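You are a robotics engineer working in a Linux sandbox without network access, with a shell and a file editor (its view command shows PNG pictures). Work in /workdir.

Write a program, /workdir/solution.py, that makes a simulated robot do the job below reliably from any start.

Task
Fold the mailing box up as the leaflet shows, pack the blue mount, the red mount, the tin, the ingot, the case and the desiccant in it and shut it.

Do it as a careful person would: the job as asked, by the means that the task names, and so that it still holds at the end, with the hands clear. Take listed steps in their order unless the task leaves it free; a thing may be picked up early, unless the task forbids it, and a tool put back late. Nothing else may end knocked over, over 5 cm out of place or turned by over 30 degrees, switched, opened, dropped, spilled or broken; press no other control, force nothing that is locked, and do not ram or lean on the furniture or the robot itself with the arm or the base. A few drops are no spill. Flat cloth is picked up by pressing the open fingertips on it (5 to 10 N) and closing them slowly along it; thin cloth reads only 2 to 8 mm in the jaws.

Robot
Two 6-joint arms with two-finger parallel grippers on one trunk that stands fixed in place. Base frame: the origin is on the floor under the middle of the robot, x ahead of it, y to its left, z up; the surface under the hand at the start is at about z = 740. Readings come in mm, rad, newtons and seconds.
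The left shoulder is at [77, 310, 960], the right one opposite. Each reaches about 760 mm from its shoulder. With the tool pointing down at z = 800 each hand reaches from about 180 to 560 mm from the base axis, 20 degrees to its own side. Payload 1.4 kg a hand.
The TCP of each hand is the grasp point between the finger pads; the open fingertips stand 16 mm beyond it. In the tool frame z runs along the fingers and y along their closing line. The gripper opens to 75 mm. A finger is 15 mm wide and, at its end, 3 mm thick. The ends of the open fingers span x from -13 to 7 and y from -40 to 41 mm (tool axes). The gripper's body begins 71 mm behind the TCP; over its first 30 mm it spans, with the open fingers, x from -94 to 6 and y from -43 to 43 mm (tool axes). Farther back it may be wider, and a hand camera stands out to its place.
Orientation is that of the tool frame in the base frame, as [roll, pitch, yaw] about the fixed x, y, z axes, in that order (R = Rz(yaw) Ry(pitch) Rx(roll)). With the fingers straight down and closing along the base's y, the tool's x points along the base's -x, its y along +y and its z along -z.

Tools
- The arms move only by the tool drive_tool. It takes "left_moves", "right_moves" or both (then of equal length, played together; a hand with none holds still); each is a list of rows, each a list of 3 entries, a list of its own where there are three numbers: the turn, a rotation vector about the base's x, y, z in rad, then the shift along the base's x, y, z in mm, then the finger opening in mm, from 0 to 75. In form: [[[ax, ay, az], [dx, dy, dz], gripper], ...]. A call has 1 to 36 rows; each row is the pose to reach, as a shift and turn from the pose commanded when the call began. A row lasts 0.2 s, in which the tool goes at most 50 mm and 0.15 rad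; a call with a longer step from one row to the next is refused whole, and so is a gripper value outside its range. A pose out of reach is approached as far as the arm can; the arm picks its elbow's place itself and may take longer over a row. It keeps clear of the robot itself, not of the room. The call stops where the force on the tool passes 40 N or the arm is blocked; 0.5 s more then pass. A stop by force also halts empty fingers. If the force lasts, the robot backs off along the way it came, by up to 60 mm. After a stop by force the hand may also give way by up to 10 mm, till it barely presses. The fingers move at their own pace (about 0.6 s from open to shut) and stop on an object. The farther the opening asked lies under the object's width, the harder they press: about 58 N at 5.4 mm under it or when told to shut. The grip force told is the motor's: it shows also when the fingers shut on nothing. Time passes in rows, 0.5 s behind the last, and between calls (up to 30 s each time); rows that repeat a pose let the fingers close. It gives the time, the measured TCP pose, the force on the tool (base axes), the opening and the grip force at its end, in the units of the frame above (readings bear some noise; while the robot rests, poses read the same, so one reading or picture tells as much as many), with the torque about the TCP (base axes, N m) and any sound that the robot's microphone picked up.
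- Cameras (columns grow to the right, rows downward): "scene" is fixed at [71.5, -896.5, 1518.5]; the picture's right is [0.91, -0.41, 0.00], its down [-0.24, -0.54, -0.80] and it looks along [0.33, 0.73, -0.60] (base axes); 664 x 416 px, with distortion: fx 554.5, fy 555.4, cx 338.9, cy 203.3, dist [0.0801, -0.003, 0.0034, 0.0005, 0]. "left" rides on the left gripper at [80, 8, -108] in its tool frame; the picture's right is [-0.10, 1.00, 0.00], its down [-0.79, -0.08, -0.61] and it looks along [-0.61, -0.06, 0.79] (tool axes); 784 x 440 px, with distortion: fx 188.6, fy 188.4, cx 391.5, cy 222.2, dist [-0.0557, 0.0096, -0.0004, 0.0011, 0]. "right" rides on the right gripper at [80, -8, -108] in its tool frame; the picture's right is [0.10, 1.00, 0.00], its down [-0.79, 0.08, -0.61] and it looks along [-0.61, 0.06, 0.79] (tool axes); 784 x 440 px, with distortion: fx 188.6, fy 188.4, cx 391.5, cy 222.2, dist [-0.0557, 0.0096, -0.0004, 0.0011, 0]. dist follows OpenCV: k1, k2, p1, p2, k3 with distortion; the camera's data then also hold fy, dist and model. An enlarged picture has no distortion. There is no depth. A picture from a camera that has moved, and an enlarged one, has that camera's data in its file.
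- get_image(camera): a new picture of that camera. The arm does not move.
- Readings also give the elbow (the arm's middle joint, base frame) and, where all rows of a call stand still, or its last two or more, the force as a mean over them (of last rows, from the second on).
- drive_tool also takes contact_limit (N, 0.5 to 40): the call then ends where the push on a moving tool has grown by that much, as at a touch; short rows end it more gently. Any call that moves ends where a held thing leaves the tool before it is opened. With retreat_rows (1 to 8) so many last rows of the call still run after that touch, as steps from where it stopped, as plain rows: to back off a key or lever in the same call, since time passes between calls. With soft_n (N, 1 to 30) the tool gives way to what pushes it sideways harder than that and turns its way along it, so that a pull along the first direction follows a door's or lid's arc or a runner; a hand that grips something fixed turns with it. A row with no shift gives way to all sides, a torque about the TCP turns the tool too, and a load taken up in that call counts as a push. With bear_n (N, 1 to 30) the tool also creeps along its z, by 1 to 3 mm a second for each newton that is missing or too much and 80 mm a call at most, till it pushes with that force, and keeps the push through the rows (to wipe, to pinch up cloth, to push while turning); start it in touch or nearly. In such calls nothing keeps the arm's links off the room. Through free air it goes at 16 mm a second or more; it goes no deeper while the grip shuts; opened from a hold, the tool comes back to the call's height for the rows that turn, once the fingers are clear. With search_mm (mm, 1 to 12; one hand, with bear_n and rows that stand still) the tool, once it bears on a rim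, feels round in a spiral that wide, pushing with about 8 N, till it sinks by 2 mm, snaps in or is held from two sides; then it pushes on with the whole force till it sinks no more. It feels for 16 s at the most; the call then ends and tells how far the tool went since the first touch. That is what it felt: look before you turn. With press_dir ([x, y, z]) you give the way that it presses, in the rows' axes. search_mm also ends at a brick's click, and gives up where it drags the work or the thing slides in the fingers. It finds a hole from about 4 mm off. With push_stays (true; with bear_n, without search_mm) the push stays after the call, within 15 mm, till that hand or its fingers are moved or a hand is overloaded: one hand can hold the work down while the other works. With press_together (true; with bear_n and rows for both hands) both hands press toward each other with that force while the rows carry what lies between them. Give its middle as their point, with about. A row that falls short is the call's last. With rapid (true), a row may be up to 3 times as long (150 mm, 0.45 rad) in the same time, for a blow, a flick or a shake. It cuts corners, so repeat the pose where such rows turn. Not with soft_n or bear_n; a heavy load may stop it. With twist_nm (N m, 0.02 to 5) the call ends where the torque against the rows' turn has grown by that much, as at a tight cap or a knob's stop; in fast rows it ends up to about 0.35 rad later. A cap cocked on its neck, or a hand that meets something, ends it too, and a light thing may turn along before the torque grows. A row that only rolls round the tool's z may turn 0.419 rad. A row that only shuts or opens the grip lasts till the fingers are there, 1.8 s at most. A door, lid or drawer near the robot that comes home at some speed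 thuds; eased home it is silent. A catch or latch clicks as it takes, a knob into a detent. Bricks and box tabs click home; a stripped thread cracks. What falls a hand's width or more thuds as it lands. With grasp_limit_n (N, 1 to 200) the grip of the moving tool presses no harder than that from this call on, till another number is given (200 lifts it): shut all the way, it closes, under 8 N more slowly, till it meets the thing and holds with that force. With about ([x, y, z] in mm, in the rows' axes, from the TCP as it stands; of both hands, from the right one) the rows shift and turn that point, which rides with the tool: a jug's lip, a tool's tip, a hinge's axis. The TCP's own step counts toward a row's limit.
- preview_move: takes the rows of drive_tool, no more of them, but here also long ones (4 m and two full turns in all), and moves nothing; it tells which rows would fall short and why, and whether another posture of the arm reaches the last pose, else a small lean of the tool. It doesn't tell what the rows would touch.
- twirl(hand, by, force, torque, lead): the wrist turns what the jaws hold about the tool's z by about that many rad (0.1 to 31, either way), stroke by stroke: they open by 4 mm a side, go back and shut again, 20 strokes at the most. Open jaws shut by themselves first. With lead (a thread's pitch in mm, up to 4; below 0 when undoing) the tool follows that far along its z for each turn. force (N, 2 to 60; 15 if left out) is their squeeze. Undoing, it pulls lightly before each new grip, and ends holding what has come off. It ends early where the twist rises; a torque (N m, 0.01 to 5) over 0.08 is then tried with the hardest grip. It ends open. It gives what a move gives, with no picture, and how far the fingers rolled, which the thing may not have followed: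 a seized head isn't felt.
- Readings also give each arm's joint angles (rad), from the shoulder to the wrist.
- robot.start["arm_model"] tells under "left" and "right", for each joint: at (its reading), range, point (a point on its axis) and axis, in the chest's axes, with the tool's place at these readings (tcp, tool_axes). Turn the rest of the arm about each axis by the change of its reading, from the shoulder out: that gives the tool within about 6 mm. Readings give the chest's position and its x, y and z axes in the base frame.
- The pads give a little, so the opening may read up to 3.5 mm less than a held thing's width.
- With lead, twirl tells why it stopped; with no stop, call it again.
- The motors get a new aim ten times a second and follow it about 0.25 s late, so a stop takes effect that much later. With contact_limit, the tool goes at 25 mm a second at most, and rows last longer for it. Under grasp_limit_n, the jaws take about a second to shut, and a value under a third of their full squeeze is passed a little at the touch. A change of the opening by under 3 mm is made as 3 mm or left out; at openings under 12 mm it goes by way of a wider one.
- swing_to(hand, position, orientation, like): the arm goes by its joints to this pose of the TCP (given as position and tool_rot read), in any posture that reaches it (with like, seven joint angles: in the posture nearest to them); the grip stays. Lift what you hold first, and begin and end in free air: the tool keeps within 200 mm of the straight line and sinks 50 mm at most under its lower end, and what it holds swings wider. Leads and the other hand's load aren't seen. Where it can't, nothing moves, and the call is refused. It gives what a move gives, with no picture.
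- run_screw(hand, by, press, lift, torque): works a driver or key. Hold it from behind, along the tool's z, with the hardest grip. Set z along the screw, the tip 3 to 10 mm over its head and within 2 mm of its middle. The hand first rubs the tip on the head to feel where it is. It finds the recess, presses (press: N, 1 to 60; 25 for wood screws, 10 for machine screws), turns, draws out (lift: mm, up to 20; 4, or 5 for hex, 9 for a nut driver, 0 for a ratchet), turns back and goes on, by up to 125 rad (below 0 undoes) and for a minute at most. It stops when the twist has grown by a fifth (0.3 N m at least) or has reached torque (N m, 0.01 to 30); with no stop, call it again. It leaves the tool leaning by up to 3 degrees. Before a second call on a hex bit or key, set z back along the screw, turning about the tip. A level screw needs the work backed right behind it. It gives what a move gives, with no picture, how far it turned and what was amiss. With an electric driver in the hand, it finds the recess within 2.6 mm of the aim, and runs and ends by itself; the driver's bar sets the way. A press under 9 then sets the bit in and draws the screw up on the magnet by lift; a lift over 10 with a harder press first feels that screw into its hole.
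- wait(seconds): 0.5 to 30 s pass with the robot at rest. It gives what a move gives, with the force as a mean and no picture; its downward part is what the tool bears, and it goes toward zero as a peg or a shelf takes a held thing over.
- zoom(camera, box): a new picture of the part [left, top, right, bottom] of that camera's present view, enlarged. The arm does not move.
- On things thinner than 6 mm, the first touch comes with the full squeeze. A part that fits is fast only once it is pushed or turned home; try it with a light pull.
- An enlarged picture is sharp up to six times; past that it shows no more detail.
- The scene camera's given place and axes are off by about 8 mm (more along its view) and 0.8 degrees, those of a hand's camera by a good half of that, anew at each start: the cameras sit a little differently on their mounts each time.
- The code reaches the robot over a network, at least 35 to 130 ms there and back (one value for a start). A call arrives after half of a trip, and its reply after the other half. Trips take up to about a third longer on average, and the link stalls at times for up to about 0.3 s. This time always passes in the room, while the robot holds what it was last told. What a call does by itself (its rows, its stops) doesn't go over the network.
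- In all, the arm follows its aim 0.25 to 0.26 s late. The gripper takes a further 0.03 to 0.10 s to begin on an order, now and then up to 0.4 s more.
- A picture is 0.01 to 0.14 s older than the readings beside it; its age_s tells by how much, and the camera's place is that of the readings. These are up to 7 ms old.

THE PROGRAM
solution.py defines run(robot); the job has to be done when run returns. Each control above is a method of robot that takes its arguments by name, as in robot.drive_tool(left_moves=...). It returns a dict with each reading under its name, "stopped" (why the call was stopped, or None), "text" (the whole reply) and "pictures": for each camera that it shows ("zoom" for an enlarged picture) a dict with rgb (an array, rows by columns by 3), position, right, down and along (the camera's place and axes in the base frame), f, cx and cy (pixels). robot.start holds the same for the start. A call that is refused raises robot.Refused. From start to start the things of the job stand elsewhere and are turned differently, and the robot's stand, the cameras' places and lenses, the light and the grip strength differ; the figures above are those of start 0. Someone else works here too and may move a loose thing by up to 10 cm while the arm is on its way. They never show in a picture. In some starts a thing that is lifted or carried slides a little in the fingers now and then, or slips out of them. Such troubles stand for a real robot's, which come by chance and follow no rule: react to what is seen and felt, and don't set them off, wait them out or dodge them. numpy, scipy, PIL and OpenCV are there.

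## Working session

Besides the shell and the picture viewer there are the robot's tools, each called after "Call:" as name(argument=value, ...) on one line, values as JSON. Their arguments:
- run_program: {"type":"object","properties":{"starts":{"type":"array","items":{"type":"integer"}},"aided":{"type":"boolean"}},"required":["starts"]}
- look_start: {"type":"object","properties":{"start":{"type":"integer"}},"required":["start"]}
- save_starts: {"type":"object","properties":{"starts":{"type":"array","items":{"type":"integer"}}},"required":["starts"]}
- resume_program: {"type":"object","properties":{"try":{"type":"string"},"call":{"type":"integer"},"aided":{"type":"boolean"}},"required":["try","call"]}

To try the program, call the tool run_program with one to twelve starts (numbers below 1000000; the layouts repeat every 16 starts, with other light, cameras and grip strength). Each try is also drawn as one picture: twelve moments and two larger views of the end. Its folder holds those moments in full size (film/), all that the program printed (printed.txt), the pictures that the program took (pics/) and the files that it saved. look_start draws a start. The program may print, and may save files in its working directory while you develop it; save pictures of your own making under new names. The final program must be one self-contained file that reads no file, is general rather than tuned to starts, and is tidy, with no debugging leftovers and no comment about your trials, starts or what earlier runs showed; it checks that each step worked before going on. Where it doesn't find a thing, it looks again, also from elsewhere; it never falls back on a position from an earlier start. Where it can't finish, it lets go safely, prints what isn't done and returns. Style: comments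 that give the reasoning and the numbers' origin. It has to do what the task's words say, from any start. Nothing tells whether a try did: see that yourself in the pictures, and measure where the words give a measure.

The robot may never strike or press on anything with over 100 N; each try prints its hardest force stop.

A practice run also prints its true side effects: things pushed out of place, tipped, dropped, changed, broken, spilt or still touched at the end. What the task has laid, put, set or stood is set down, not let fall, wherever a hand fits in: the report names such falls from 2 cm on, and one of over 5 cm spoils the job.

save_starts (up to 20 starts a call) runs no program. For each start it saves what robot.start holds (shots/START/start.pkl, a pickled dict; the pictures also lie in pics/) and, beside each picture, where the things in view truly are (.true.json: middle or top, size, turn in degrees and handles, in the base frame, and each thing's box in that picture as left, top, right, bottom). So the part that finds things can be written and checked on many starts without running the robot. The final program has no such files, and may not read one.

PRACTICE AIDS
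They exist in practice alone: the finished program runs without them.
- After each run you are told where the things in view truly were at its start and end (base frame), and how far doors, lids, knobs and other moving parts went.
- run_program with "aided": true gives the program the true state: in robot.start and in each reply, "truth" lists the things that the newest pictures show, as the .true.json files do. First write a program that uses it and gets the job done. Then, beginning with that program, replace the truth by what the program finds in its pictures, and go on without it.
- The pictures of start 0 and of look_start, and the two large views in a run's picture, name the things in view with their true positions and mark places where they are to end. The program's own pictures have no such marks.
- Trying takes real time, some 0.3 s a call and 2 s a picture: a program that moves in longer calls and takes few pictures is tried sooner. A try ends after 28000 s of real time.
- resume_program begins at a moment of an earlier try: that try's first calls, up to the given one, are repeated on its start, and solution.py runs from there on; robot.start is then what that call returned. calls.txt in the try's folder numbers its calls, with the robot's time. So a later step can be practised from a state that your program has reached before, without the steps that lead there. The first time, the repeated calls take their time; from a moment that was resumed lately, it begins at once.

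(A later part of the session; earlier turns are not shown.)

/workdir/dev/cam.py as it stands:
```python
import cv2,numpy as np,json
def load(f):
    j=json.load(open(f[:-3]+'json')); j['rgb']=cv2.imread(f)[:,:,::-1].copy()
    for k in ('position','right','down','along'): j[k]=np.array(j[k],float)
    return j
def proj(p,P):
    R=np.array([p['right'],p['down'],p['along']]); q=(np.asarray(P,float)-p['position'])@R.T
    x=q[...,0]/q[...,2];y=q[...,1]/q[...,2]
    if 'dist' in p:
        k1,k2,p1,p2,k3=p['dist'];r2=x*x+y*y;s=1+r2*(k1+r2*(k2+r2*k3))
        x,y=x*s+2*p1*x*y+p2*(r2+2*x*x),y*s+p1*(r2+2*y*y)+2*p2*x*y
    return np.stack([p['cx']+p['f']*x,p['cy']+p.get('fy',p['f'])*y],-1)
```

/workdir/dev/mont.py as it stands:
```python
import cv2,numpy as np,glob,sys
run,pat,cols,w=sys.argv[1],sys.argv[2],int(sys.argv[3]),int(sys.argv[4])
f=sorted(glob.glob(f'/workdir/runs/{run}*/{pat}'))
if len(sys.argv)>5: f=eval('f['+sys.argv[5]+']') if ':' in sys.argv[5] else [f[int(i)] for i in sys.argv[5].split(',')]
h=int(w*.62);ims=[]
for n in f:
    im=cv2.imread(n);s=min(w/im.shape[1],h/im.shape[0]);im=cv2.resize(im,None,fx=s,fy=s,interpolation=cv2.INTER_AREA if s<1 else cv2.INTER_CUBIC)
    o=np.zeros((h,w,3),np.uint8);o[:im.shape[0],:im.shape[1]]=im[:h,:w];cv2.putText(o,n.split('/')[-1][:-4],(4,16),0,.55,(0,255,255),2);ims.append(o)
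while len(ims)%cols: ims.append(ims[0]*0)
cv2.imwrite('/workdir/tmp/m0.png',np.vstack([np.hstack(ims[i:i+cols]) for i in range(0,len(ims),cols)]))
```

View /workdir/tmp/m0.png

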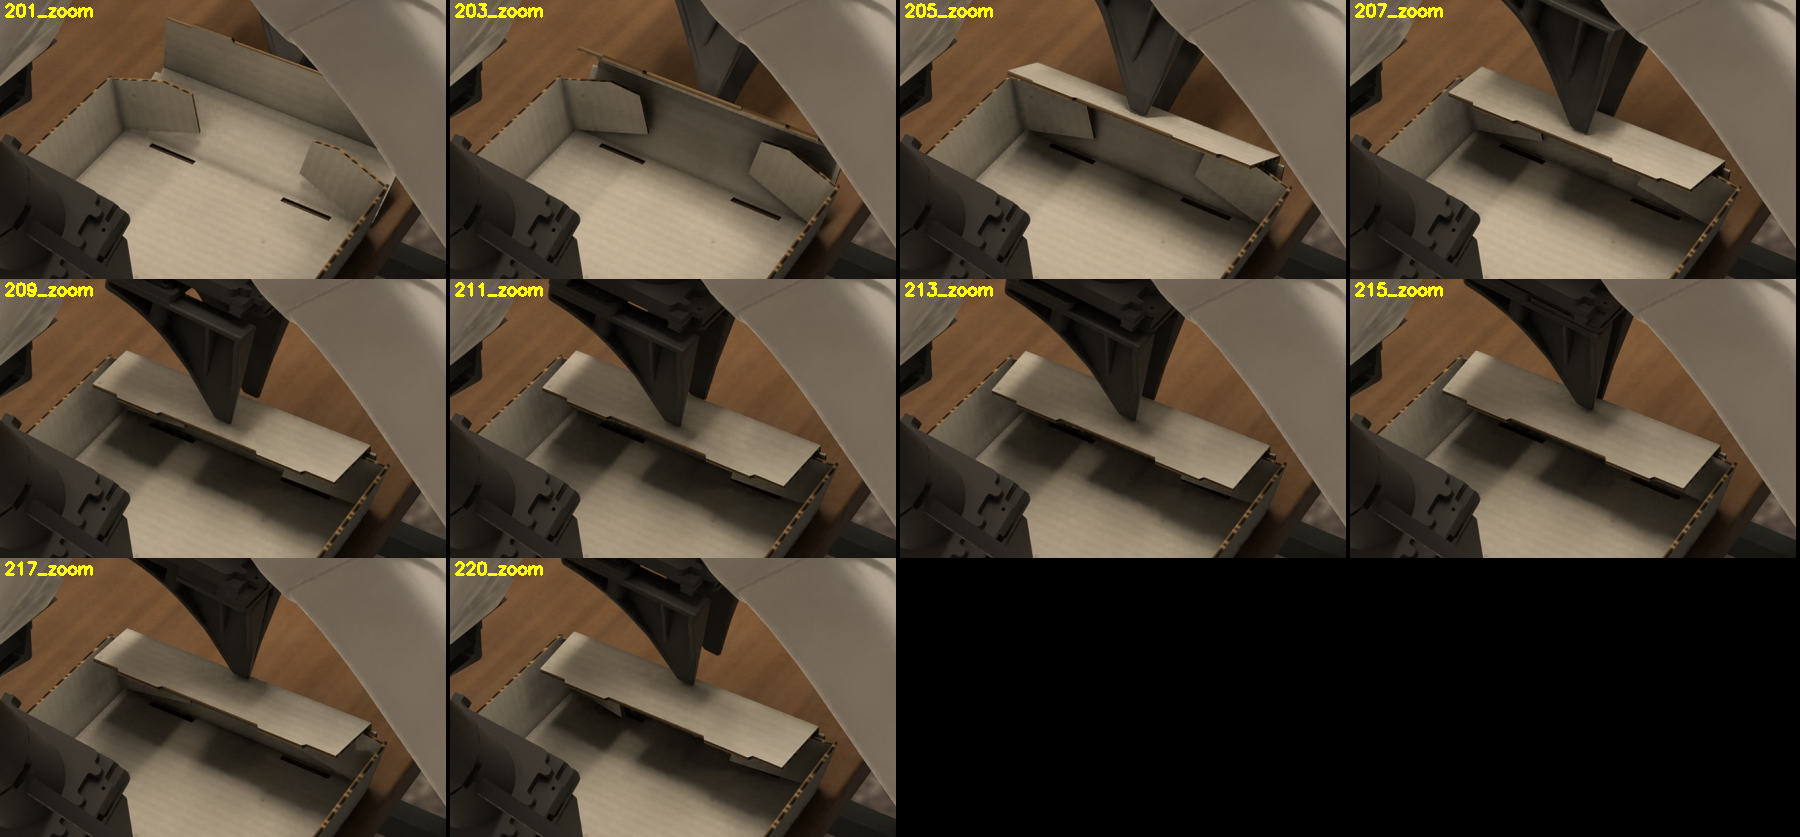

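```bash
cd /workdir; ls; ls dev runs | head -80; wc -l dev/*.py; cat dev/rig.py dev/box.py
```

```text
dev
pics
runs
shots
solution.py
start0
tmp
dev:
__pycache__
box.py
c7.py
cam.py
exp.py
flat.py
kin.py
mont.py
plan.py
prim.py
rig.py

runs:
002_start15
003_start15
004_start15
005_start7
006_start7
007_start7
008_start7
009_start7
010_start7
011_start7
012_start7
013_start7
014_start7
015_start7
016_start7
017_start7
018_start7
019_start7
020_start7
021_start7
022_start7
023_start7
024_start7
025_start7
026_start7
027_start7
028_start7
029_start7
030_start7
031_start7
032_start7
033_start7
034_start7
035_start7
036_start7
037_start7
   28 dev/box.py
   35 dev/c7.py
   12 dev/cam.py
   16 dev/exp.py
   35 dev/flat.py
   35 dev/kin.py
   10 dev/mont.py
   60 dev/plan.py
  105 dev/prim.py
   67 dev/rig.py
  403 total
import numpy as np, pickle, os, glob
from kin import *
np.set_printoptions(precision=1,suppress=True,linewidth=200)
H=('left','right')
def pose(r,h): return T(Rot.from_euler('xyz',r[h+'_tool_rot']).as_matrix(),r[h+'_position'])
def lerp(A,B,t): return T(rv(t*tov(B[:3,:3]@A[:3,:3].T))@A[:3,:3],A[:3,3]+t*(B[:3,3]-A[:3,3]))
def nrows(A,B,mm,rad): return max(1,int(np.ceil(max(np.linalg.norm(B[:3,3]-A[:3,3])/mm,np.linalg.norm(tov(B[:3,:3]@A[:3,:3].T))/rad))))
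class Short(Exception): pass
class Rig:
    strict=True
    def __init__(s,robot,frm=None):
        s.robot=robot;s.r=robot.start;s.n=0;s.log=open('log.txt','w');s.hist=[];s.st={};s.states={}
        if frm:
            d=pickle.load(open(glob.glob(f'/workdir/runs/{frm[0]}*/states.pkl')[0],'rb'))
            s.n=frm[1];s.cmd,s.grip,s.kin,s.r,s.st=pickle.loads(d[s.n]);s.states={k:v for k,v in d.items() if k<=s.n}
        else:
            s.cmd={h:pose(s.r,h) for h in H};s.grip={h:75. for h in H}
            s.kin={h:Kin(s.r['arm_model'][h]) for h in H}
        s.truth={t['name'].replace('mailing box ',''):t for t in robot.start.get('truth',[])}
    def say(s,*a): print(f'[{s.n}]',*a,file=s.log,flush=True)
    def call(s,name,**k):
        r=getattr(s.robot,name)(**k);s.n+=1
        if 'left_position' in r: s.r={a:b for a,b in r.items() if a!='pictures'}
        s.now={t['name'].replace('mailing box ',''):t for t in r.get('truth',[])};s.truth.update(s.now)
        s.hist.append((s.n,name,k,{a:b for a,b in r.items() if a!='pictures'},{h:s.cmd[h].copy() for h in H},s.r))
        s.keep()
        return r
    def keep(s): s.states[s.n]=pickle.dumps((s.cmd,s.grip,s.kin,s.r,s.st))
    def end(s):
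        s.keep();pickle.dump(s.states,open('states.pkl','wb'));pickle.dump(s.hist,open('hist.pkl','wb'))
    def at(s,h): return pose(s.r,h)
    def q(s,h): return np.array(s.r[h+'_joint angles'])[J]
    def go(s,left=None,right=None,gl=None,gr=None,mm=40,rad=.13,hold=0,**kw):
        """left/right: pose or list of way poses (played together)"""
        W={h:(w if isinstance(w,list) else [w]) for h,w in zip(H,(left,right)) if w is not None}
        O={h:[s.grip[h]] for h in H};ops={h:[] for h in H};co=dict(s.grip)
        for h,g in zip(H,(gl,gr)):
            if g is not None:
                O[h]=list(g) if np.ndim(g) else [g];W.setdefault(h,[s.cmd[h]])
                if not np.ndim(g): co[h]=g
        m=max(map(len,W.values()));rows={h:[] for h in W};cur={h:s.cmd[h] for h in W}
        for i in range(m):
            nx={h:W[h][min(i,len(W[h])-1)] for h in W};n=max(nrows(cur[h],nx[h],mm,rad) for h in W)
            for h in W: rows[h]+=[lerp(cur[h],nx[h],(j+1)/n) for j in range(n)]
            for h in W:
                no=O[h][min(i,len(O[h])-1)];ops[h]+=[co[h]+(no-co[h])*(j+1)/n for j in range(n)];co[h]=no
            cur=nx
        for h in W: rows[h]+=[cur[h]]*hold;ops[h]+=[co[h]]*hold;s.grip[h]=co[h]
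        N=len(next(iter(rows.values())))
        for i in range(0,N,36):
            k={h+'_moves':[[tov(P[:3,:3]@s.cmd[h][:3,:3].T).tolist(),(P[:3,3]-s.cmd[h][:3,3]).tolist(),float(np.clip(o,0,75))] for P,o in zip(rows[h][i:i+36],ops[h][i:i+36])] for h in W}
            for h in W: s.cmd[h]=rows[h][i:i+36][-1]
            r=s.call('drive_tool',**k,**kw)
            if r['stopped'] or 'bear_n' in kw or 'soft_n' in kw:
                for h in W: s.cmd[h]=s.at(h)
                s.keep()
            if 'hand out of reach' in r['text']:
                for h in W: s.cmd[h]=s.at(h)
                s.keep();s.say('SHORT',r['text'][r['text'].find('hand out of')-6:][:250])
                if s.strict: raise Short()
            extra=[l for l in r['text'].split('\n') if not any(l.startswith(p) for p in ('t:','left_','right_','chest','left joints','right joints'))]
            s.say('go',*[f"{h[0]} at{s.at(h)[:3,3]} err{s.at(h)[:3,3]-s.cmd[h][:3,3]} {np.degrees(tov(s.at(h)[:3,:3]@s.cmd[h][:3,:3].T))} F{r[h+'_contact_force']} o{r[h+'_opening']}" for h in W],r['stopped'] or '',*[e[:160].replace('hand out of reach, approached as far as the arm can','SHORT') for e in extra])
            if r['stopped']: break
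        return r
    def zoom(s,cam,box): return s.call('zoom',camera=cam,box=[int(b) for b in box])['pictures']['zoom']
    def pic(s,cam): return s.call('get_image',camera=cam)['pictures'][cam]
    def angles(s): return {n:t['now'] for n,t in s.now.items() if 'now' in t}
from kin import *
Z=np.array([0,0,1.])
def _m(P,su=1,sv=1): return [(su*u,sv*v) for u,v in P]
def _sym(P): return P+_m(P,-1)[::-1]
PAN={'base':(None,None,None,_sym([(96.5,-86.6),(96.5,86.6)]))}
for n,su in (('near',-1),('far',1)):
    PAN[n+' side']=('base',(su*96.5,0),(su,0),_m([(96.5,-83.3),(145,-83.3),(145,83.3),(96.5,83.3)],su))
    for m,sv in (('front',-1),('back',1)):
        PAN[f'{n} {m} ear']=(n+' side',(su*121,sv*83.3),(0,sv),_m([(99.5,83.3),(143,83.3),(143,119),(134,140),(99.5,140)],su,sv))
PAN['front wall']=('base',(0,-86.6),(0,-1),_sym([(97.5,-86.6),(97.5,-134.7)]))
PAN['wall top']=('front wall',(0,-134.7),(0,-1),_sym([(93,-134.7),(93,-141.3)]))
PAN['inner wall']=('wall top',(0,-141.3),(0,-1),_sym([(93,-141.3),(90.5,-184),(70,-184),(69,-187),(37,-187),(36,-184)]))
PAN['back wall']=('base',(0,86.6),(0,1),_sym([(97.5,86.6),(97.5,134.3)]))
PAN['lid']=('back wall',(0,134.3),(0,1),_sym([(92.5,134.3),(92.5,297.6)]))
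for n,su in (('near',-1),('far',1)):
    PAN[n+' wing']=('lid',(su*92.5,215),(su,0),_m([(92.5,139),(95,139),(104.5,146),(121,164),(133,184),(133,275),(92.5,290)],su))
PAN['flap']=('lid',(0,297.6),(0,1),_sym([(87.5,297.6),(76,337)]))
TRUE={n:n.replace('near','left').replace('far','right').replace('wing','lid wing').replace('flap','lid flap') for n in PAN if n!='base'}
def frame(name,ang):
    par,p,e,_=PAN[name]
    if par is None: return np.eye(4)
    R=rod(np.cross([*e,0],Z),np.radians(ang.get(name,0)));p=np.array([*p,1.5])
    return frame(par,ang)@T(R,p-R@p)
def pinch(name,along,out,slant,flip):
    """tool pose (flat coordinates) with the tip `out` from the hinge, `along` it; slant about the panel's normal"""
    _,p,e,_=PAN[name];e=np.array([*e,0.]);t=np.abs(np.cross(e,Z))
    d=-(e*np.cos(np.radians(slant))+t*np.sin(np.radians(slant)))
    return T(tool(d,flip*np.cross(Z,d)),np.array([*p,1.5])+t*along+e*out)@T(p=[1,0,-16])
```

```bash
cd /workdir; cat dev/prim.py; cat dev/exp.py; cat dev/c7.py
```

```text
from rig import *
from box import *
from c7 import true,KP,jac,ori
from cam import proj
rad=np.radians
def app(M,P): return np.asarray(P,float)@M[:3,:3].T+M[:3,3]
TIP=np.array([-1,0,16.])
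def put(R,p,pt=TIP): return T(R,p)@T(p=-np.asarray(pt,float))
class G(Rig):
    def __init__(s,robot,frm=None):
        super().__init__(robot,frm)
        if not frm:
            s.st['sc']={k:v for k,v in robot.start['pictures']['scene'].items() if k!='rgb'};s.st['ang']={};s.setB()
    @property
    def B(s): return s.st['B']
    def setB(s):
        t=s.truth['mailing box'];s.st['B']=T(rod([0,0,1],rad(t['yaw'])),[*t['centre'][:2],740]);s.keep()
    def real(s,h): return true(s,h,s.at(h),s.q(h))
    def aim(s,h,Gw,F=None,pt=TIP,q=None):
        k=s.kin[h];M=Gw;q=s.q(h) if q is None else q
        for _ in range(3):
            q,e=k.ik(M,q);M=M@inv(true(s,h,M,q))@Gw
        if e>1: s.say('UNREACH',h,app(inv(s.B)@Gw,TIP),round(e),np.degrees(q))
        if F is not None: M=k.fk(q+jac(k,q,pt).T@F/KP)@inv(k.fk(q))@M
        return M
    def mv(s,h,P,F=None,pt=TIP,o=None,**kw):
        """P: pose(s) in the box frame, F in the box frame"""
        P=P if isinstance(P,list) else [P]
        Fs=F if isinstance(F,list) and np.ndim(F)==2 else [F]*len(P)
        W=[s.aim(h,s.B@p,None if f is None else s.B[:3,:3]@np.asarray(f,float),pt) for p,f in zip(P,Fs)]
        return s.go(**{h:W,'g'+h[0]:o},**kw)
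    def inbox(s,h): return inv(s.B)@s.real(h)
    def rep(s,h,pt=TIP,*a): s.say('    tip',h,app(s.inbox(h),pt),'o',s.r[h+'_opening'],'grip',s.r[h+'_grip_force'],*a)
    def wait(s,t): return s.call('wait',seconds=t)
    def look(s,p=(0,0,20),w=90,tag=''):
        c=proj(s.st['sc'],app(s.B,p));s.zoom('scene',[max(0,c[0]-w),max(0,c[1]-w*.62),c[0]+w,c[1]+w*.62])
        now={n:s.now[t]['now'] for n,t in TRUE.items() if t in s.now};s.st['ang'].update(now);s.keep()
        b=s.truth['mailing box'];s.say('   ',tag,{k:v for k,v in now.items() if abs(v)>1.5},[int(c) for c in b['centre']],b['yaw'])
def edge(name):
    _,p,e,_=PAN[name];e=np.array([*e,0.]);return np.array([*p,0.]),e,np.abs(np.cross(e,Z))
def leanR(name,phi,flip): return (frame(name,{name:90+phi})@pinch(name,0,0,0,flip))[:3,:3]
def fork(g,h,name,flip,along,top,P=24,sq=10,lean=4,L=48.5,gap=5,th=0,hold=10):
    """one cycle; th: the angle the panel has now"""
    p,e,t=edge(name);R0=leanR(name,-lean,flip);sg=np.sign(R0[:,1]@e)
    inner=lambda o:TIP+[0,-sg*o/2,0]
    piv=p+t*along+e*(L*np.cos(rad(th))+gap-75)+[0,0,3];o=75
    g.mv(h,put(R0,piv+[0,0,25+L*np.sin(rad(th))],inner(o)),o=o)
    g.mv(h,put(R0,piv,inner(o)),F=[0,0,-2],pt=inner(o),mm=12)
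    g.mv(h,put(R0,piv,inner(o)),F=[0,0,-P],pt=inner(o),mm=10,rad=.03);g.rep(h,inner(o),app(g.inbox(h),inner(-o)))
    w=99
    for k in range(5):
        w0=w;r=g.go(**{h:g.cmd[h],'g'+h[0]:0},hold=8 if k==0 else 0,grasp_limit_n=sq);w=r[h+'_opening'];g.rep(h,inner(w),app(g.inbox(h),inner(-w)))
        if w0-w<1: break
    piv=piv+e*(75-w)/2
    r=g.mv(h,[put(leanR(name,f,flip),piv,inner(w)) for f in np.linspace(-lean,top,5)[1:]],F=[0,0,-P],pt=inner(w),hold=hold,rad=.08);w=r[h+'_opening'];g.rep(h,inner(w),app(g.inbox(h),inner(-w)))
    g.look(p+e*24,60,f'{top}')
    g.mv(h,put(leanR(name,top,flip),piv,inner(w)),F=[0,0,-3],pt=inner(w),o=75,hold=2,grasp_limit_n=200)
    g.mv(h,put(leanR(name,top/2,flip),piv+[0,0,50],inner(w)));g.look(p+e*24,60,'released');g.setB()
def vpinch(g,h,name,flip,along,th,L=48.5):
    p,e,t=edge(name);R=leanR(name,0,flip);c=L*np.cos(rad(th));o=c+16;at=lambda u,z:put(R,p+t*along+e*u+[0,0,z])
    g.mv(h,at(c/2,L*np.sin(rad(th))+20),o=o)
    g.mv(h,at(c/2,3),F=[0,0,-2],mm=12);g.rep(h)
    s0=L*np.sin(rad(th))-1.5
    ws=[c,c*.75,c*.5,c*.3];ths=[np.arctan2(s0,w) for w in ws]
    W=[at(L*np.cos(a)-w/2,L*np.sin(a)+1.5-s0-1) for a,w in zip(ths,ws)];zz=W[-1][2,3]
    last=at(8,L*np.sin(ths[-1])+1.5-s0+2)
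    g.mv(h,W+[last,last,last],o=[o]+ws+[0,0],hold=3);g.rep(h);g.look(p,60,'pinched')
def Bof(x,y,yaw=0): return T(rod([0,0,1],rad(yaw)),[x,y,740])
def carry(g,h,P,B):
    """P: the pinch in the box frame"""
    B0=g.B;g.go(**{h:[g.aim(h,lerp(B0,B,t)@P) for t in (.25,.5,.75,1)]},mm=15,rad=.06);g.st['B']=B;g.keep()
def lean(g,h,name,flip,along,top,wait=6,before=None,after=None):
    p,e,t=edge(name);r=app(g.inbox(h),TIP)[2]-1.5
    at=lambda a,r=r:frame(name,{name:a})@pinch(name,along,r,0,flip)
    if before is not None: carry(g,h,at(90),before)
    g.mv(h,[at(a) for a in np.linspace(90,top,5)],F=[0,0,-2],rad=.08);g.wait(wait);g.rep(h);g.look(p,60,'leaned')
    rest=(top-13)/1.5
    g.mv(h,[at(a) for a in np.linspace(top,rest,5)[1:]],F=[0,0,-1],rad=.1)
    if after is not None: carry(g,h,at(rest),after)
    g.mv(h,at(rest),o=25,hold=1);g.mv(h,at(rest,75));g.look(p,60,'released');g.setB()
def hold(g,h,u,v,R,P=8,o=0,up=70,z=3):
    g.mv(h,put(R,[u,v,z+up]),o=o);g.mv(h,put(R,[u,v,z+12]));g.mv(h,put(R,[u,v,z]),F=[0,0,-2],mm=8);g.mv(h,put(R,[u,v,z]),F=[0,0,-P],mm=10);g.rep(h)
    g.st['hold']=(h,u,v,R,z);g.keep()
def unhold(g,up=70):
    h,u,v,R,z=g.st['hold'];g.mv(h,put(R,[u,v,z]),F=[0,0,-1]);g.mv(h,put(R,[u,v,z+up]))
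def ear(g,h,sd,m,top,a0=20,wait=5):
    n=f'{sd} {m} ear';su=1 if sd=='far' else -1;flip=1 if m=='front' else -1
    s=min(86,g.st['ang'][sd+' side']+5)
    at=lambda a,dz=0:T(p=[0,0,dz])@frame(n,{sd+' side':s,n:a})@pinch(n,su*3,30,su*90,flip)
    pre=T(p=(at(0)-at(a0))[:3,3]*.7)
    g.mv(h,pre@at(a0,70),o=36);g.mv(h,pre@at(a0),mm=20);g.rep(h)
    g.mv(h,at(a0),o=0,hold=3);g.rep(h);g.look(edge(n)[0]*[.8,1,0],60,'pinched')
    g.mv(h,[at(a) for a in np.linspace(a0,top,9)[1:]],rad=.14);g.wait(wait);g.look(edge(n)[0]*[.8,1,0],60,'turned')
    rest=(top-13)/1.5
    g.mv(h,[at(a) for a in np.linspace(top,rest,4)[1:]],rad=.14)
    g.mv(h,at(rest),o=20,hold=1);g.mv(h,at(rest,70));g.look(edge(n)[0]*[.8,1,0],60,'released');g.setB()
def tiltT(sv,a):
    R=rod([1,0,0],rad(-sv*a));p=np.array([0,sv*86.6,1.5]);return T(R,p-R@p)
def grab(g,h,n,along,out,slant,flip,o=30,a=None):
    a=min(90,g.st['ang'][n]+4) if a is None else a
    at=lambda d=0:frame(n,{n:a})@pinch(n,along,out+d,slant,flip)
    g.mv(h,at(60),o=o);g.mv(h,at(),mm=20);g.mv(h,at(),o=0,hold=3);g.rep(h);return at
def tilt(g,h,at,sv,top,wait=4,back=0):
    g.mv(h,[tiltT(sv,a)@at() for a in np.linspace(0,top,7)],F=[0,0,-2],rad=.08);g.wait(wait);g.rep(h);g.look((0,sv*60,60),110,'tilted')
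    g.mv(h,[tiltT(sv,a)@at() for a in np.linspace(top,back,5)[1:]],rad=.1)
from prim import *
def run(robot):
    g=G(robot,('036',156))
    try: main(g)
    except Short: pass
    finally: g.end()
def main(g):
    h='right';L=lambda tag:g.look((0,-90,40),70,tag)
    S=rod([0,1,0],rad(-8));trail=lambda o:TIP+[0,-o/2,0]
    def P(v,z,l,o): return put(S@ori(180,l,-90),[0,v,z],trail(o))
    g.mv(h,T(p=[0,-70,40])@g.inbox(h),o=42);g.mv(h,[P(-215,70,48,42),P(-205,12,48,42)])
    for v,z,l,o,fv,fz in ((-160,15,48,42,1,0),(-120,27,48,42,1.5,0),(-93,36,45,42,1.5,-1),(-91,36,25,42,0,-2),(-91,35,8,39,0,-3),(-90,27,0,32,0,-3),(-89,22,0,22,0,-3)):
        g.mv(h,P(v,z,l,o),F=[0,fv,fz],o=[o],mm=8,rad=.05);g.rep(h,trail(o),app(g.inbox(h),trail(-o)));L((v,z,l,o))
    g.mv(h,put(S@ori(180),[0,-83,22]),o=[10],F=[0,0,-2],mm=2,hold=3);g.rep(h);L('shut')
    g.go(gr=0,hold=3);g.rep(h);L('shut')
    g.go(gr=35,hold=3);L('open')
from rig import *
X={h:pickle.load(open(f'/workdir/tmp/cal7_{h}.pkl','rb')) for h in H}
B=T(rod([0,0,1],np.radians(-3.05)),[468.3,92.3,740])
TIP=T(p=[-1,0,16])
def true(g,h,M,q=None):
    k=g.kin[h];x=X[h]
    if q is None: q,e=k.ik(M,g.q(h))
    M0,P,A=k.fk(q,True)
    ms=[(1.5,(P[1]+P[2])/2,2),(1.0,(P[2]+P[3])/2,3),(.4,P[4],4),(.9,(M@[-44,0,-100,1])[:3],6)]
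    tau=np.array([sum(m*9.81e-3*np.cross(c-P[i],[0,0,-1])@A[i] for m,c,n in ms if i<n) for i in range(6)])
    dq=np.radians(x[:6])+np.radians(np.r_[0,x[12:16],0])*tau
    return T(rv(np.radians(x[16:19])),x[19:22])@k.fk(q+dq)@inv(M0)@M
KP=np.array([80,80,80,10,10,10.])
def jac(k,q,pt):
    M,P,A=k.fk(q,True);return np.cross(A,(M@np.r_[pt,1])[:3]-P).T/1000
def cmd(g,h,p,R,pt=(-1,0,16),F=None):
    G=B@T(R,p)@T(p=-np.array(pt,float));M=G
    for _ in range(3): M=M@inv(true(g,h,M))@G
    q,e=g.kin[h].ik(M,g.q(h))
    if e>1: g.say('UNREACH',h,p,e,q)
    if F is not None:
        k=g.kin[h];M=k.fk(q+jac(k,q,pt).T@(B[:3,:3]@F)/KP)@inv(k.fk(q))@M
    return M
def force(g,h,pt=(-1,0,16)):
    k=g.kin[h];Jv=jac(k,g.q(h),pt);d=((g.cmd[h]-g.at(h))@np.r_[pt,1])[:3]/1000
    return B[:3,:3].T@np.linalg.solve(Jv@np.diag(1/KP)@Jv.T,d)
def rep(g,h,pt=(-1,0,16)): g.say('    tip',tip(g,h,pt),'F',force(g,h,pt))
def tip(g,h,pt=(-1,0,16),B=B): return (inv(B)@true(g,h,g.at(h),g.q(h))@np.r_[pt,1])[:3]
def ori(az,lean=0,lean_az=0):
    """tool x points to azimuth az; the hand's body leans by lean toward lean_az (box frame, degrees)"""
    a=np.radians(az);l=np.radians(lean_az)
    return rod([-np.sin(l),np.cos(l),0],np.radians(lean))@tool([0,0,-1],[np.cos(a),np.sin(a),0])
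def look(g,p,w=90):
    from cam import proj
    c=proj(g.st['sc'],(B@np.r_[p,1])[:3]);g.zoom('scene',[max(0,c[0]-w),max(0,c[1]-w*.62),c[0]+w,c[1]+w*.62]);g.say('   ',{k:v for k,v in g.angles().items() if abs(v)>.5},g.truth['mailing box']['centre'],g.truth['mailing box']['yaw'])
```

View /workdir/tmp/leaflet.png

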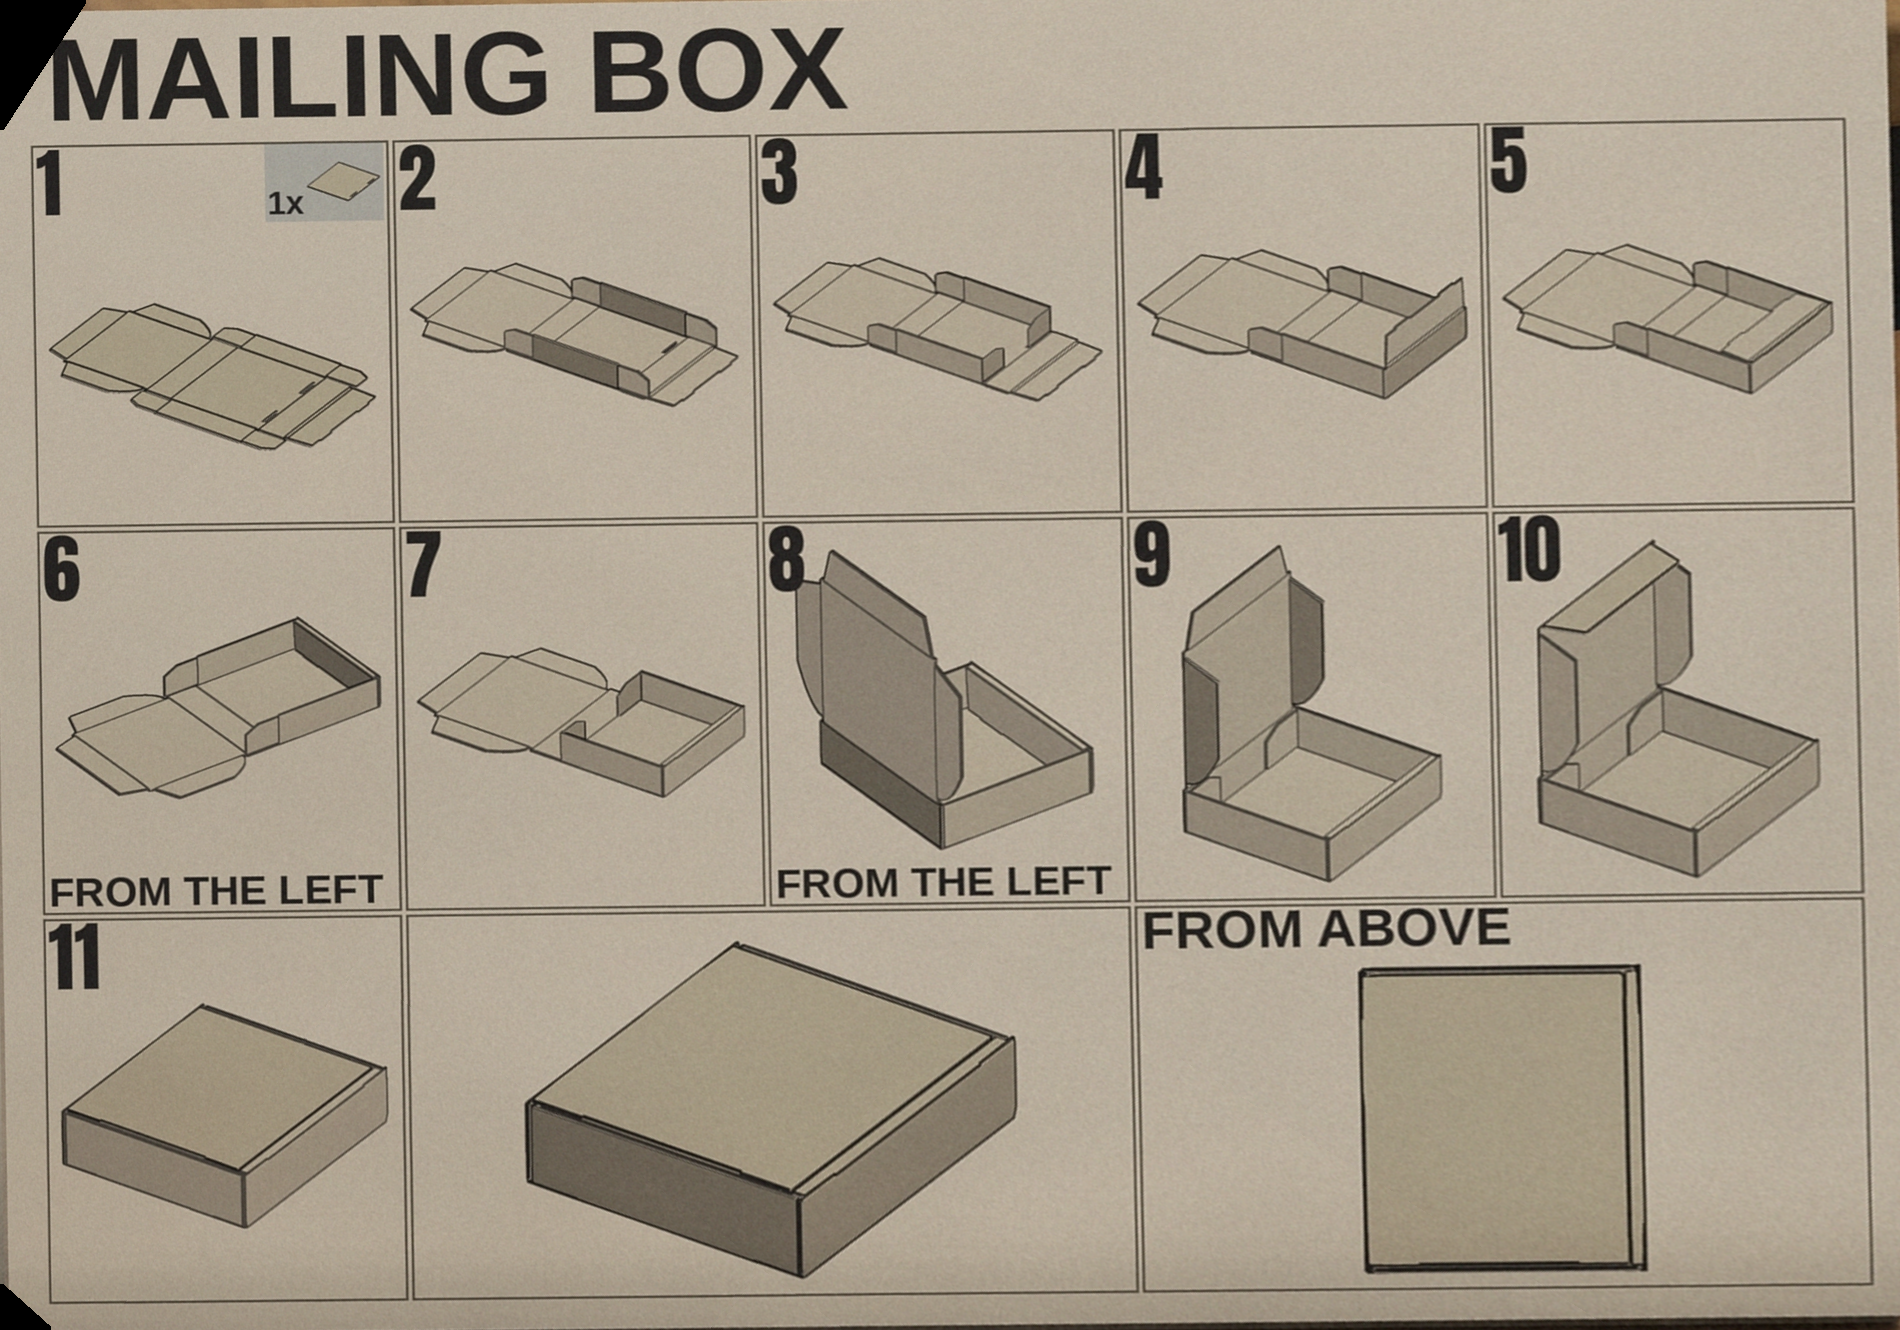

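```bash
cd /workdir; grep -v '] go' runs/037_start7/log.txt; python3 dev/mont.py 037 'pics/*zoom.png' 3 520 -9:; cat dev/plan.py dev/kin.py
```

```text
[159]     tip right [   0.3 -160.    19.2] o 42.0 grip 0.1 [  -4.4 -132.1   50.3]
[160]     (-160, 15, 48, 42) {'near front ear': 77.9, 'far front ear': 77.5, 'front wall': 29.1, 'wall top': 2.2, 'inner wall': 59.5} [400, 140, 741] 1.0
[161]     tip right [   1.  -123.6   29.6] o 42.0 grip 0.0 [ -3.2 -95.8  60.8]
[162]     (-120, 27, 48, 42) {'near front ear': 79.3, 'far front ear': 79.8, 'front wall': 57.7, 'wall top': 5.2, 'inner wall': 72.2} [400, 140, 741] 1.0
[163]     tip right [  1.  -95.5  37. ] o 42.0 grip 0.0 [ -3.1 -66.   66.6]
[164]     (-93, 36, 45, 42) {'near front ear': 85.3, 'far front ear': 85.9, 'front wall': 76.9, 'wall top': 4.9, 'inner wall': 71.6} [400, 140, 741] 1.0
[165]     tip right [ -0.  -94.2  40.9] o 42.2 grip 0.5 [ -2.6 -56.3  58.8]
[166]     (-91, 36, 25, 42) {'near front ear': 94.7, 'far front ear': 88.1, 'front wall': 84.8, 'wall top': 6.1, 'inner wall': 78.5} [400, 140, 741] 1.0
[167]     tip right [ -0.7 -87.5  49.2] o 39.1 grip 0.3 [ -1.8 -49.1  55.8]
[168]     (-91, 35, 8, 39) {'near front ear': 104.8, 'far front ear': 96.9, 'front wall': 91.8, 'wall top': 6.2, 'inner wall': 78.8} [400, 140, 741] 1.0
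[169]     tip right [ -1.2 -81.4  51.6] o 32.5 grip 1.1 [ -1.6 -49.4  53.3]
[170]     (-90, 27, 0, 32) {'near front ear': 105.3, 'far front ear': 96.9, 'front wall': 91.8, 'wall top': 6.8, 'inner wall': 82.0} [400, 140, 741] 1.0
[171]     tip right [  0.2 -80.3  51.7] o 23.6 grip 7.8 [  0.  -58.3  52.7]
[172]     (-89, 22, 0, 22) {'near front ear': 104.8, 'far front ear': 98.6, 'front wall': 92.0, 'wall top': 8.2, 'inner wall': 82.8} [400, 141, 741] 1.0
[173]     tip right [  1.4 -75.2  53.2] o 10.9 grip 6.3
[174]     shut {'near front ear': 94.9, 'far front ear': 95.0, 'front wall': 91.3, 'wall top': 8.3, 'inner wall': 83.5} [400, 141, 741] 1.0
[175]     tip right [  1.6 -77.7  55. ] o 0.0 grip 41.2
[176]     shut {'near front ear': 90.4, 'far front ear': 90.4, 'front wall': 90.2, 'wall top': 6.1, 'inner wall': 76.7} [400, 141, 741] 1.0
[178]     open {'near front ear': 108.1, 'far front ear': 108.8, 'front wall': 93.6, 'wall top': 9.6, 'inner wall': 77.5} [400, 141, 741] 1.0
from rig import *
from scipy.spatial import cKDTree
S7=pickle.load(open('/workdir/shots/7/start.pkl','rb'));K={h:Kin(S7['arm_model'][h]) for h in H}
def boxpts(a,b,st=8):
    return np.stack(np.meshgrid(*[np.linspace(a[i],b[i],max(2,int((b[i]-a[i])/st)+1)) for i in range(3)]),-1).reshape(-1,3)
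_c={}
def hand(o):
    if o in _c: return _c[o]
    f=[]
    for z in np.linspace(16,-71,14):
        w=np.interp(-z,[-16,-3,3,15,30,50,71],[3,6,8,12,18,26,28]);xl=np.interp(-z,[-16,5,35,62,71],[-7,-22,-45,-88,-88])
        for sg in (1,-1): f.append(boxpts([xl,0,z],[6,w,z])*[1,sg,1]+[0,sg*o/2,0])
    f+=[boxpts([-96,-44,-95],[8,44,-71],12),boxpts([72,-21,-135],[100,21,-100],12),boxpts([-20,-8,-125],[72,8,-112],12)]
    f.append(np.array([[-44+30*np.cos(a),30*np.sin(a),z] for a in np.linspace(0,6.28,14) for z in np.linspace(-95,-200,9)]))
    _c[o]=np.vstack(f);return _c[o]
def app(M,P): return P@M[:3,:3].T+M[:3,3]
def arm(h,M,q=None):
    if q is None:
        b=np.array([60,300 if h=='left' else -300]);q=np.array([-np.arctan2(M[1,3]-b[1],M[0,3]-b[0]),.8,1.3,1.,1.57,0])
    q,e=K[h].ik(M,q,60);_,Q,A=K[h].fk(q,True)
    L=lambda a,b,n,r:np.c_[a+np.linspace(0,1,n)[:,None]*(b-a),np.full(n,r)]
    w=app(M,np.array([-44,0,-166.]))
    S=np.vstack([L(Q[1],Q[2],8,45),L(Q[2],Q[3],12,53),L(Q[3]-A[3]*30,Q[3]+A[3]*30,3,42),L(w-A[4]*30,w+A[4]*30,3,52)])
    mg=np.minimum(q-K[h].lim[:,0],K[h].lim[:,1]-q).min()
    return dict(q=q,e=e,S=S,M=M,mg=np.degrees(mg))
def clear(a,b,oa=0,ob=0):
    A,B=a['S'],b['S'];d=(np.linalg.norm(A[:,None,:3]-B[None,:,:3],axis=2)-A[:,None,3]-B[None,:,3]).min()
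    ha,hb=cKDTree(app(a['M'],hand(oa))),cKDTree(app(b['M'],hand(ob)))
    d=min(d,(ha.query(B[:,:3])[0]-B[:,3]).min()+5,(hb.query(A[:,:3])[0]-A[:,3]).min()+5)
    return d,ha.query(hb.data)[0].min()-4
def ori(az,lean=0,lean_az=0):
    a=np.radians(az);l=np.radians(lean_az)
    return rod([-np.sin(l),np.cos(l),0],np.radians(lean))@tool([0,0,-1],[np.cos(a),np.sin(a),0])
def place(B,p,R,pt=(-1,0,16)): return B@T(R,p)@T(p=-np.array(pt,float))
from box import *
import cv2
def pdist(P,name,M):
    L=app(inv(M),P);poly=np.array(PAN[name][3],float);a=poly;b=np.roll(poly,-1,0);d=b-a
    w=L[:,None,:2]-a;t=np.clip((w*d).sum(2)/(d*d).sum(1),0,1);e=np.linalg.norm(w-t[...,None]*d,axis=2).min(1)
    cr=(((a[:,1]>L[:,None,1])!=(b[:,1]>L[:,None,1]))&(L[:,None,0]<d[:,0]*(L[:,None,1]-a[:,1])/(d[:,1]+1e-9)+a[:,0])).sum(1)%2
    return np.hypot(np.where(cr,0,e),L[:,2]-1.5)-1.5
def room(a,o,B,ang,skip=(),far=False):
    P=hand(o)
    if far: P=P[P[:,2]<-20]
    P=app(a['M'],P);c={n:pdist(P,n,B@frame(n,ang)).min() for n in PAN if n not in skip}
    c['table']=min(P[:,2].min()-740,(a['S'][:,2]-a['S'][:,3]).min()-740)
    k=min(c,key=c.get);return c[k],k
def Bof(x,y,yaw=0): return T(rod([0,0,1],np.radians(yaw)),[x,y,740])
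def path(h,Gs):
    q=None;out=[]
    for G in Gs:
        a=arm(h,G,q)
        if q is None and a['e']>1:
            for j6 in (-1.5,1.5):
                b=np.array([60,300 if h=='left' else -300]);a2=arm(h,G,np.array([-np.arctan2(G[1,3]-b[1],G[0,3]-b[0]),.8,1.3,1.,1.57,j6]))
                if a2['e']<a['e']: a=a2
        out.append(a);q=a['q']
        if a['e']>1: return None
    return out
def wristx(a): return min(app(a['M'],np.array([-44,0,-166.]))[0],app(a['M'],np.array([-44,0,-240.]))[0]+10,app(a['M'],np.array([88,0,-118.]))[0]+25)
import numpy as np
from scipy.spatial.transform import Rotation as Rot
def rv(v): return Rot.from_rotvec(v).as_matrix()
def tov(R): return Rot.from_matrix(R).as_rotvec()
def unit(v): v=np.asarray(v,float); return v/np.linalg.norm(v)
def rod(a,t):
    K=np.array([[0,-a[2],a[1]],[a[2],0,-a[0]],[-a[1],a[0],0]]); return np.eye(3)+np.sin(t)*K+(1-np.cos(t))*K@K
def T(R=np.eye(3),p=(0,0,0)):
    M=np.eye(4);M[:3,:3]=R;M[:3,3]=p;return M
def inv(M): return T(M[:3,:3].T,-M[:3,:3].T@M[:3,3])
J=[0,1,3,4,5,6]
class Kin:
    def __init__(s,m,chest=(0,0,960)):
        s.q0=np.array(m['at'])[J];s.lim=np.array(m['range'])[J]
        s.p=np.array(m['point'])[J]+chest;s.a=np.array([unit(m['axis'][j]) for j in J])
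        s.T0=T(Rot.from_matrix(np.array(m['tool_axes']).T).as_matrix(),np.array(m['tcp'])+chest)
    def fk(s,q,full=False):
        M=np.eye(4);P=[];A=[]
        for i in range(6):
            P.append(M[:3,:3]@s.p[i]+M[:3,3]);A.append(M[:3,:3]@s.a[i])
            R=rod(s.a[i],q[i]-s.q0[i]);M=M@T(R,s.p[i]-R@s.p[i])
        M=M@s.T0
        return (M,np.array(P),np.array(A)) if full else M
    def ik(s,G,q=None,n=40):
        q=(s.q0 if q is None else q).copy()
        for _ in range(n):
            M,P,A=s.fk(q,True)
            e=np.r_[G[:3,3]-M[:3,3],200*tov(G[:3,:3]@M[:3,:3].T)]
            if np.linalg.norm(e)<.1: break
            Jm=np.vstack([np.cross(A,M[:3,3]-P).T,200*A.T])
            d=np.linalg.solve(Jm.T@Jm+100*np.eye(6),Jm.T@e);d*=min(1,.4/np.abs(d).max())
            q=np.clip(q+d,s.lim[:,0],s.lim[:,1])
        return q,np.linalg.norm(e)
def tool(z,x):
    z=unit(z);x=np.asarray(x,float);x=unit(x-z*(x@z));return np.column_stack([x,np.cross(z,x),z])
```

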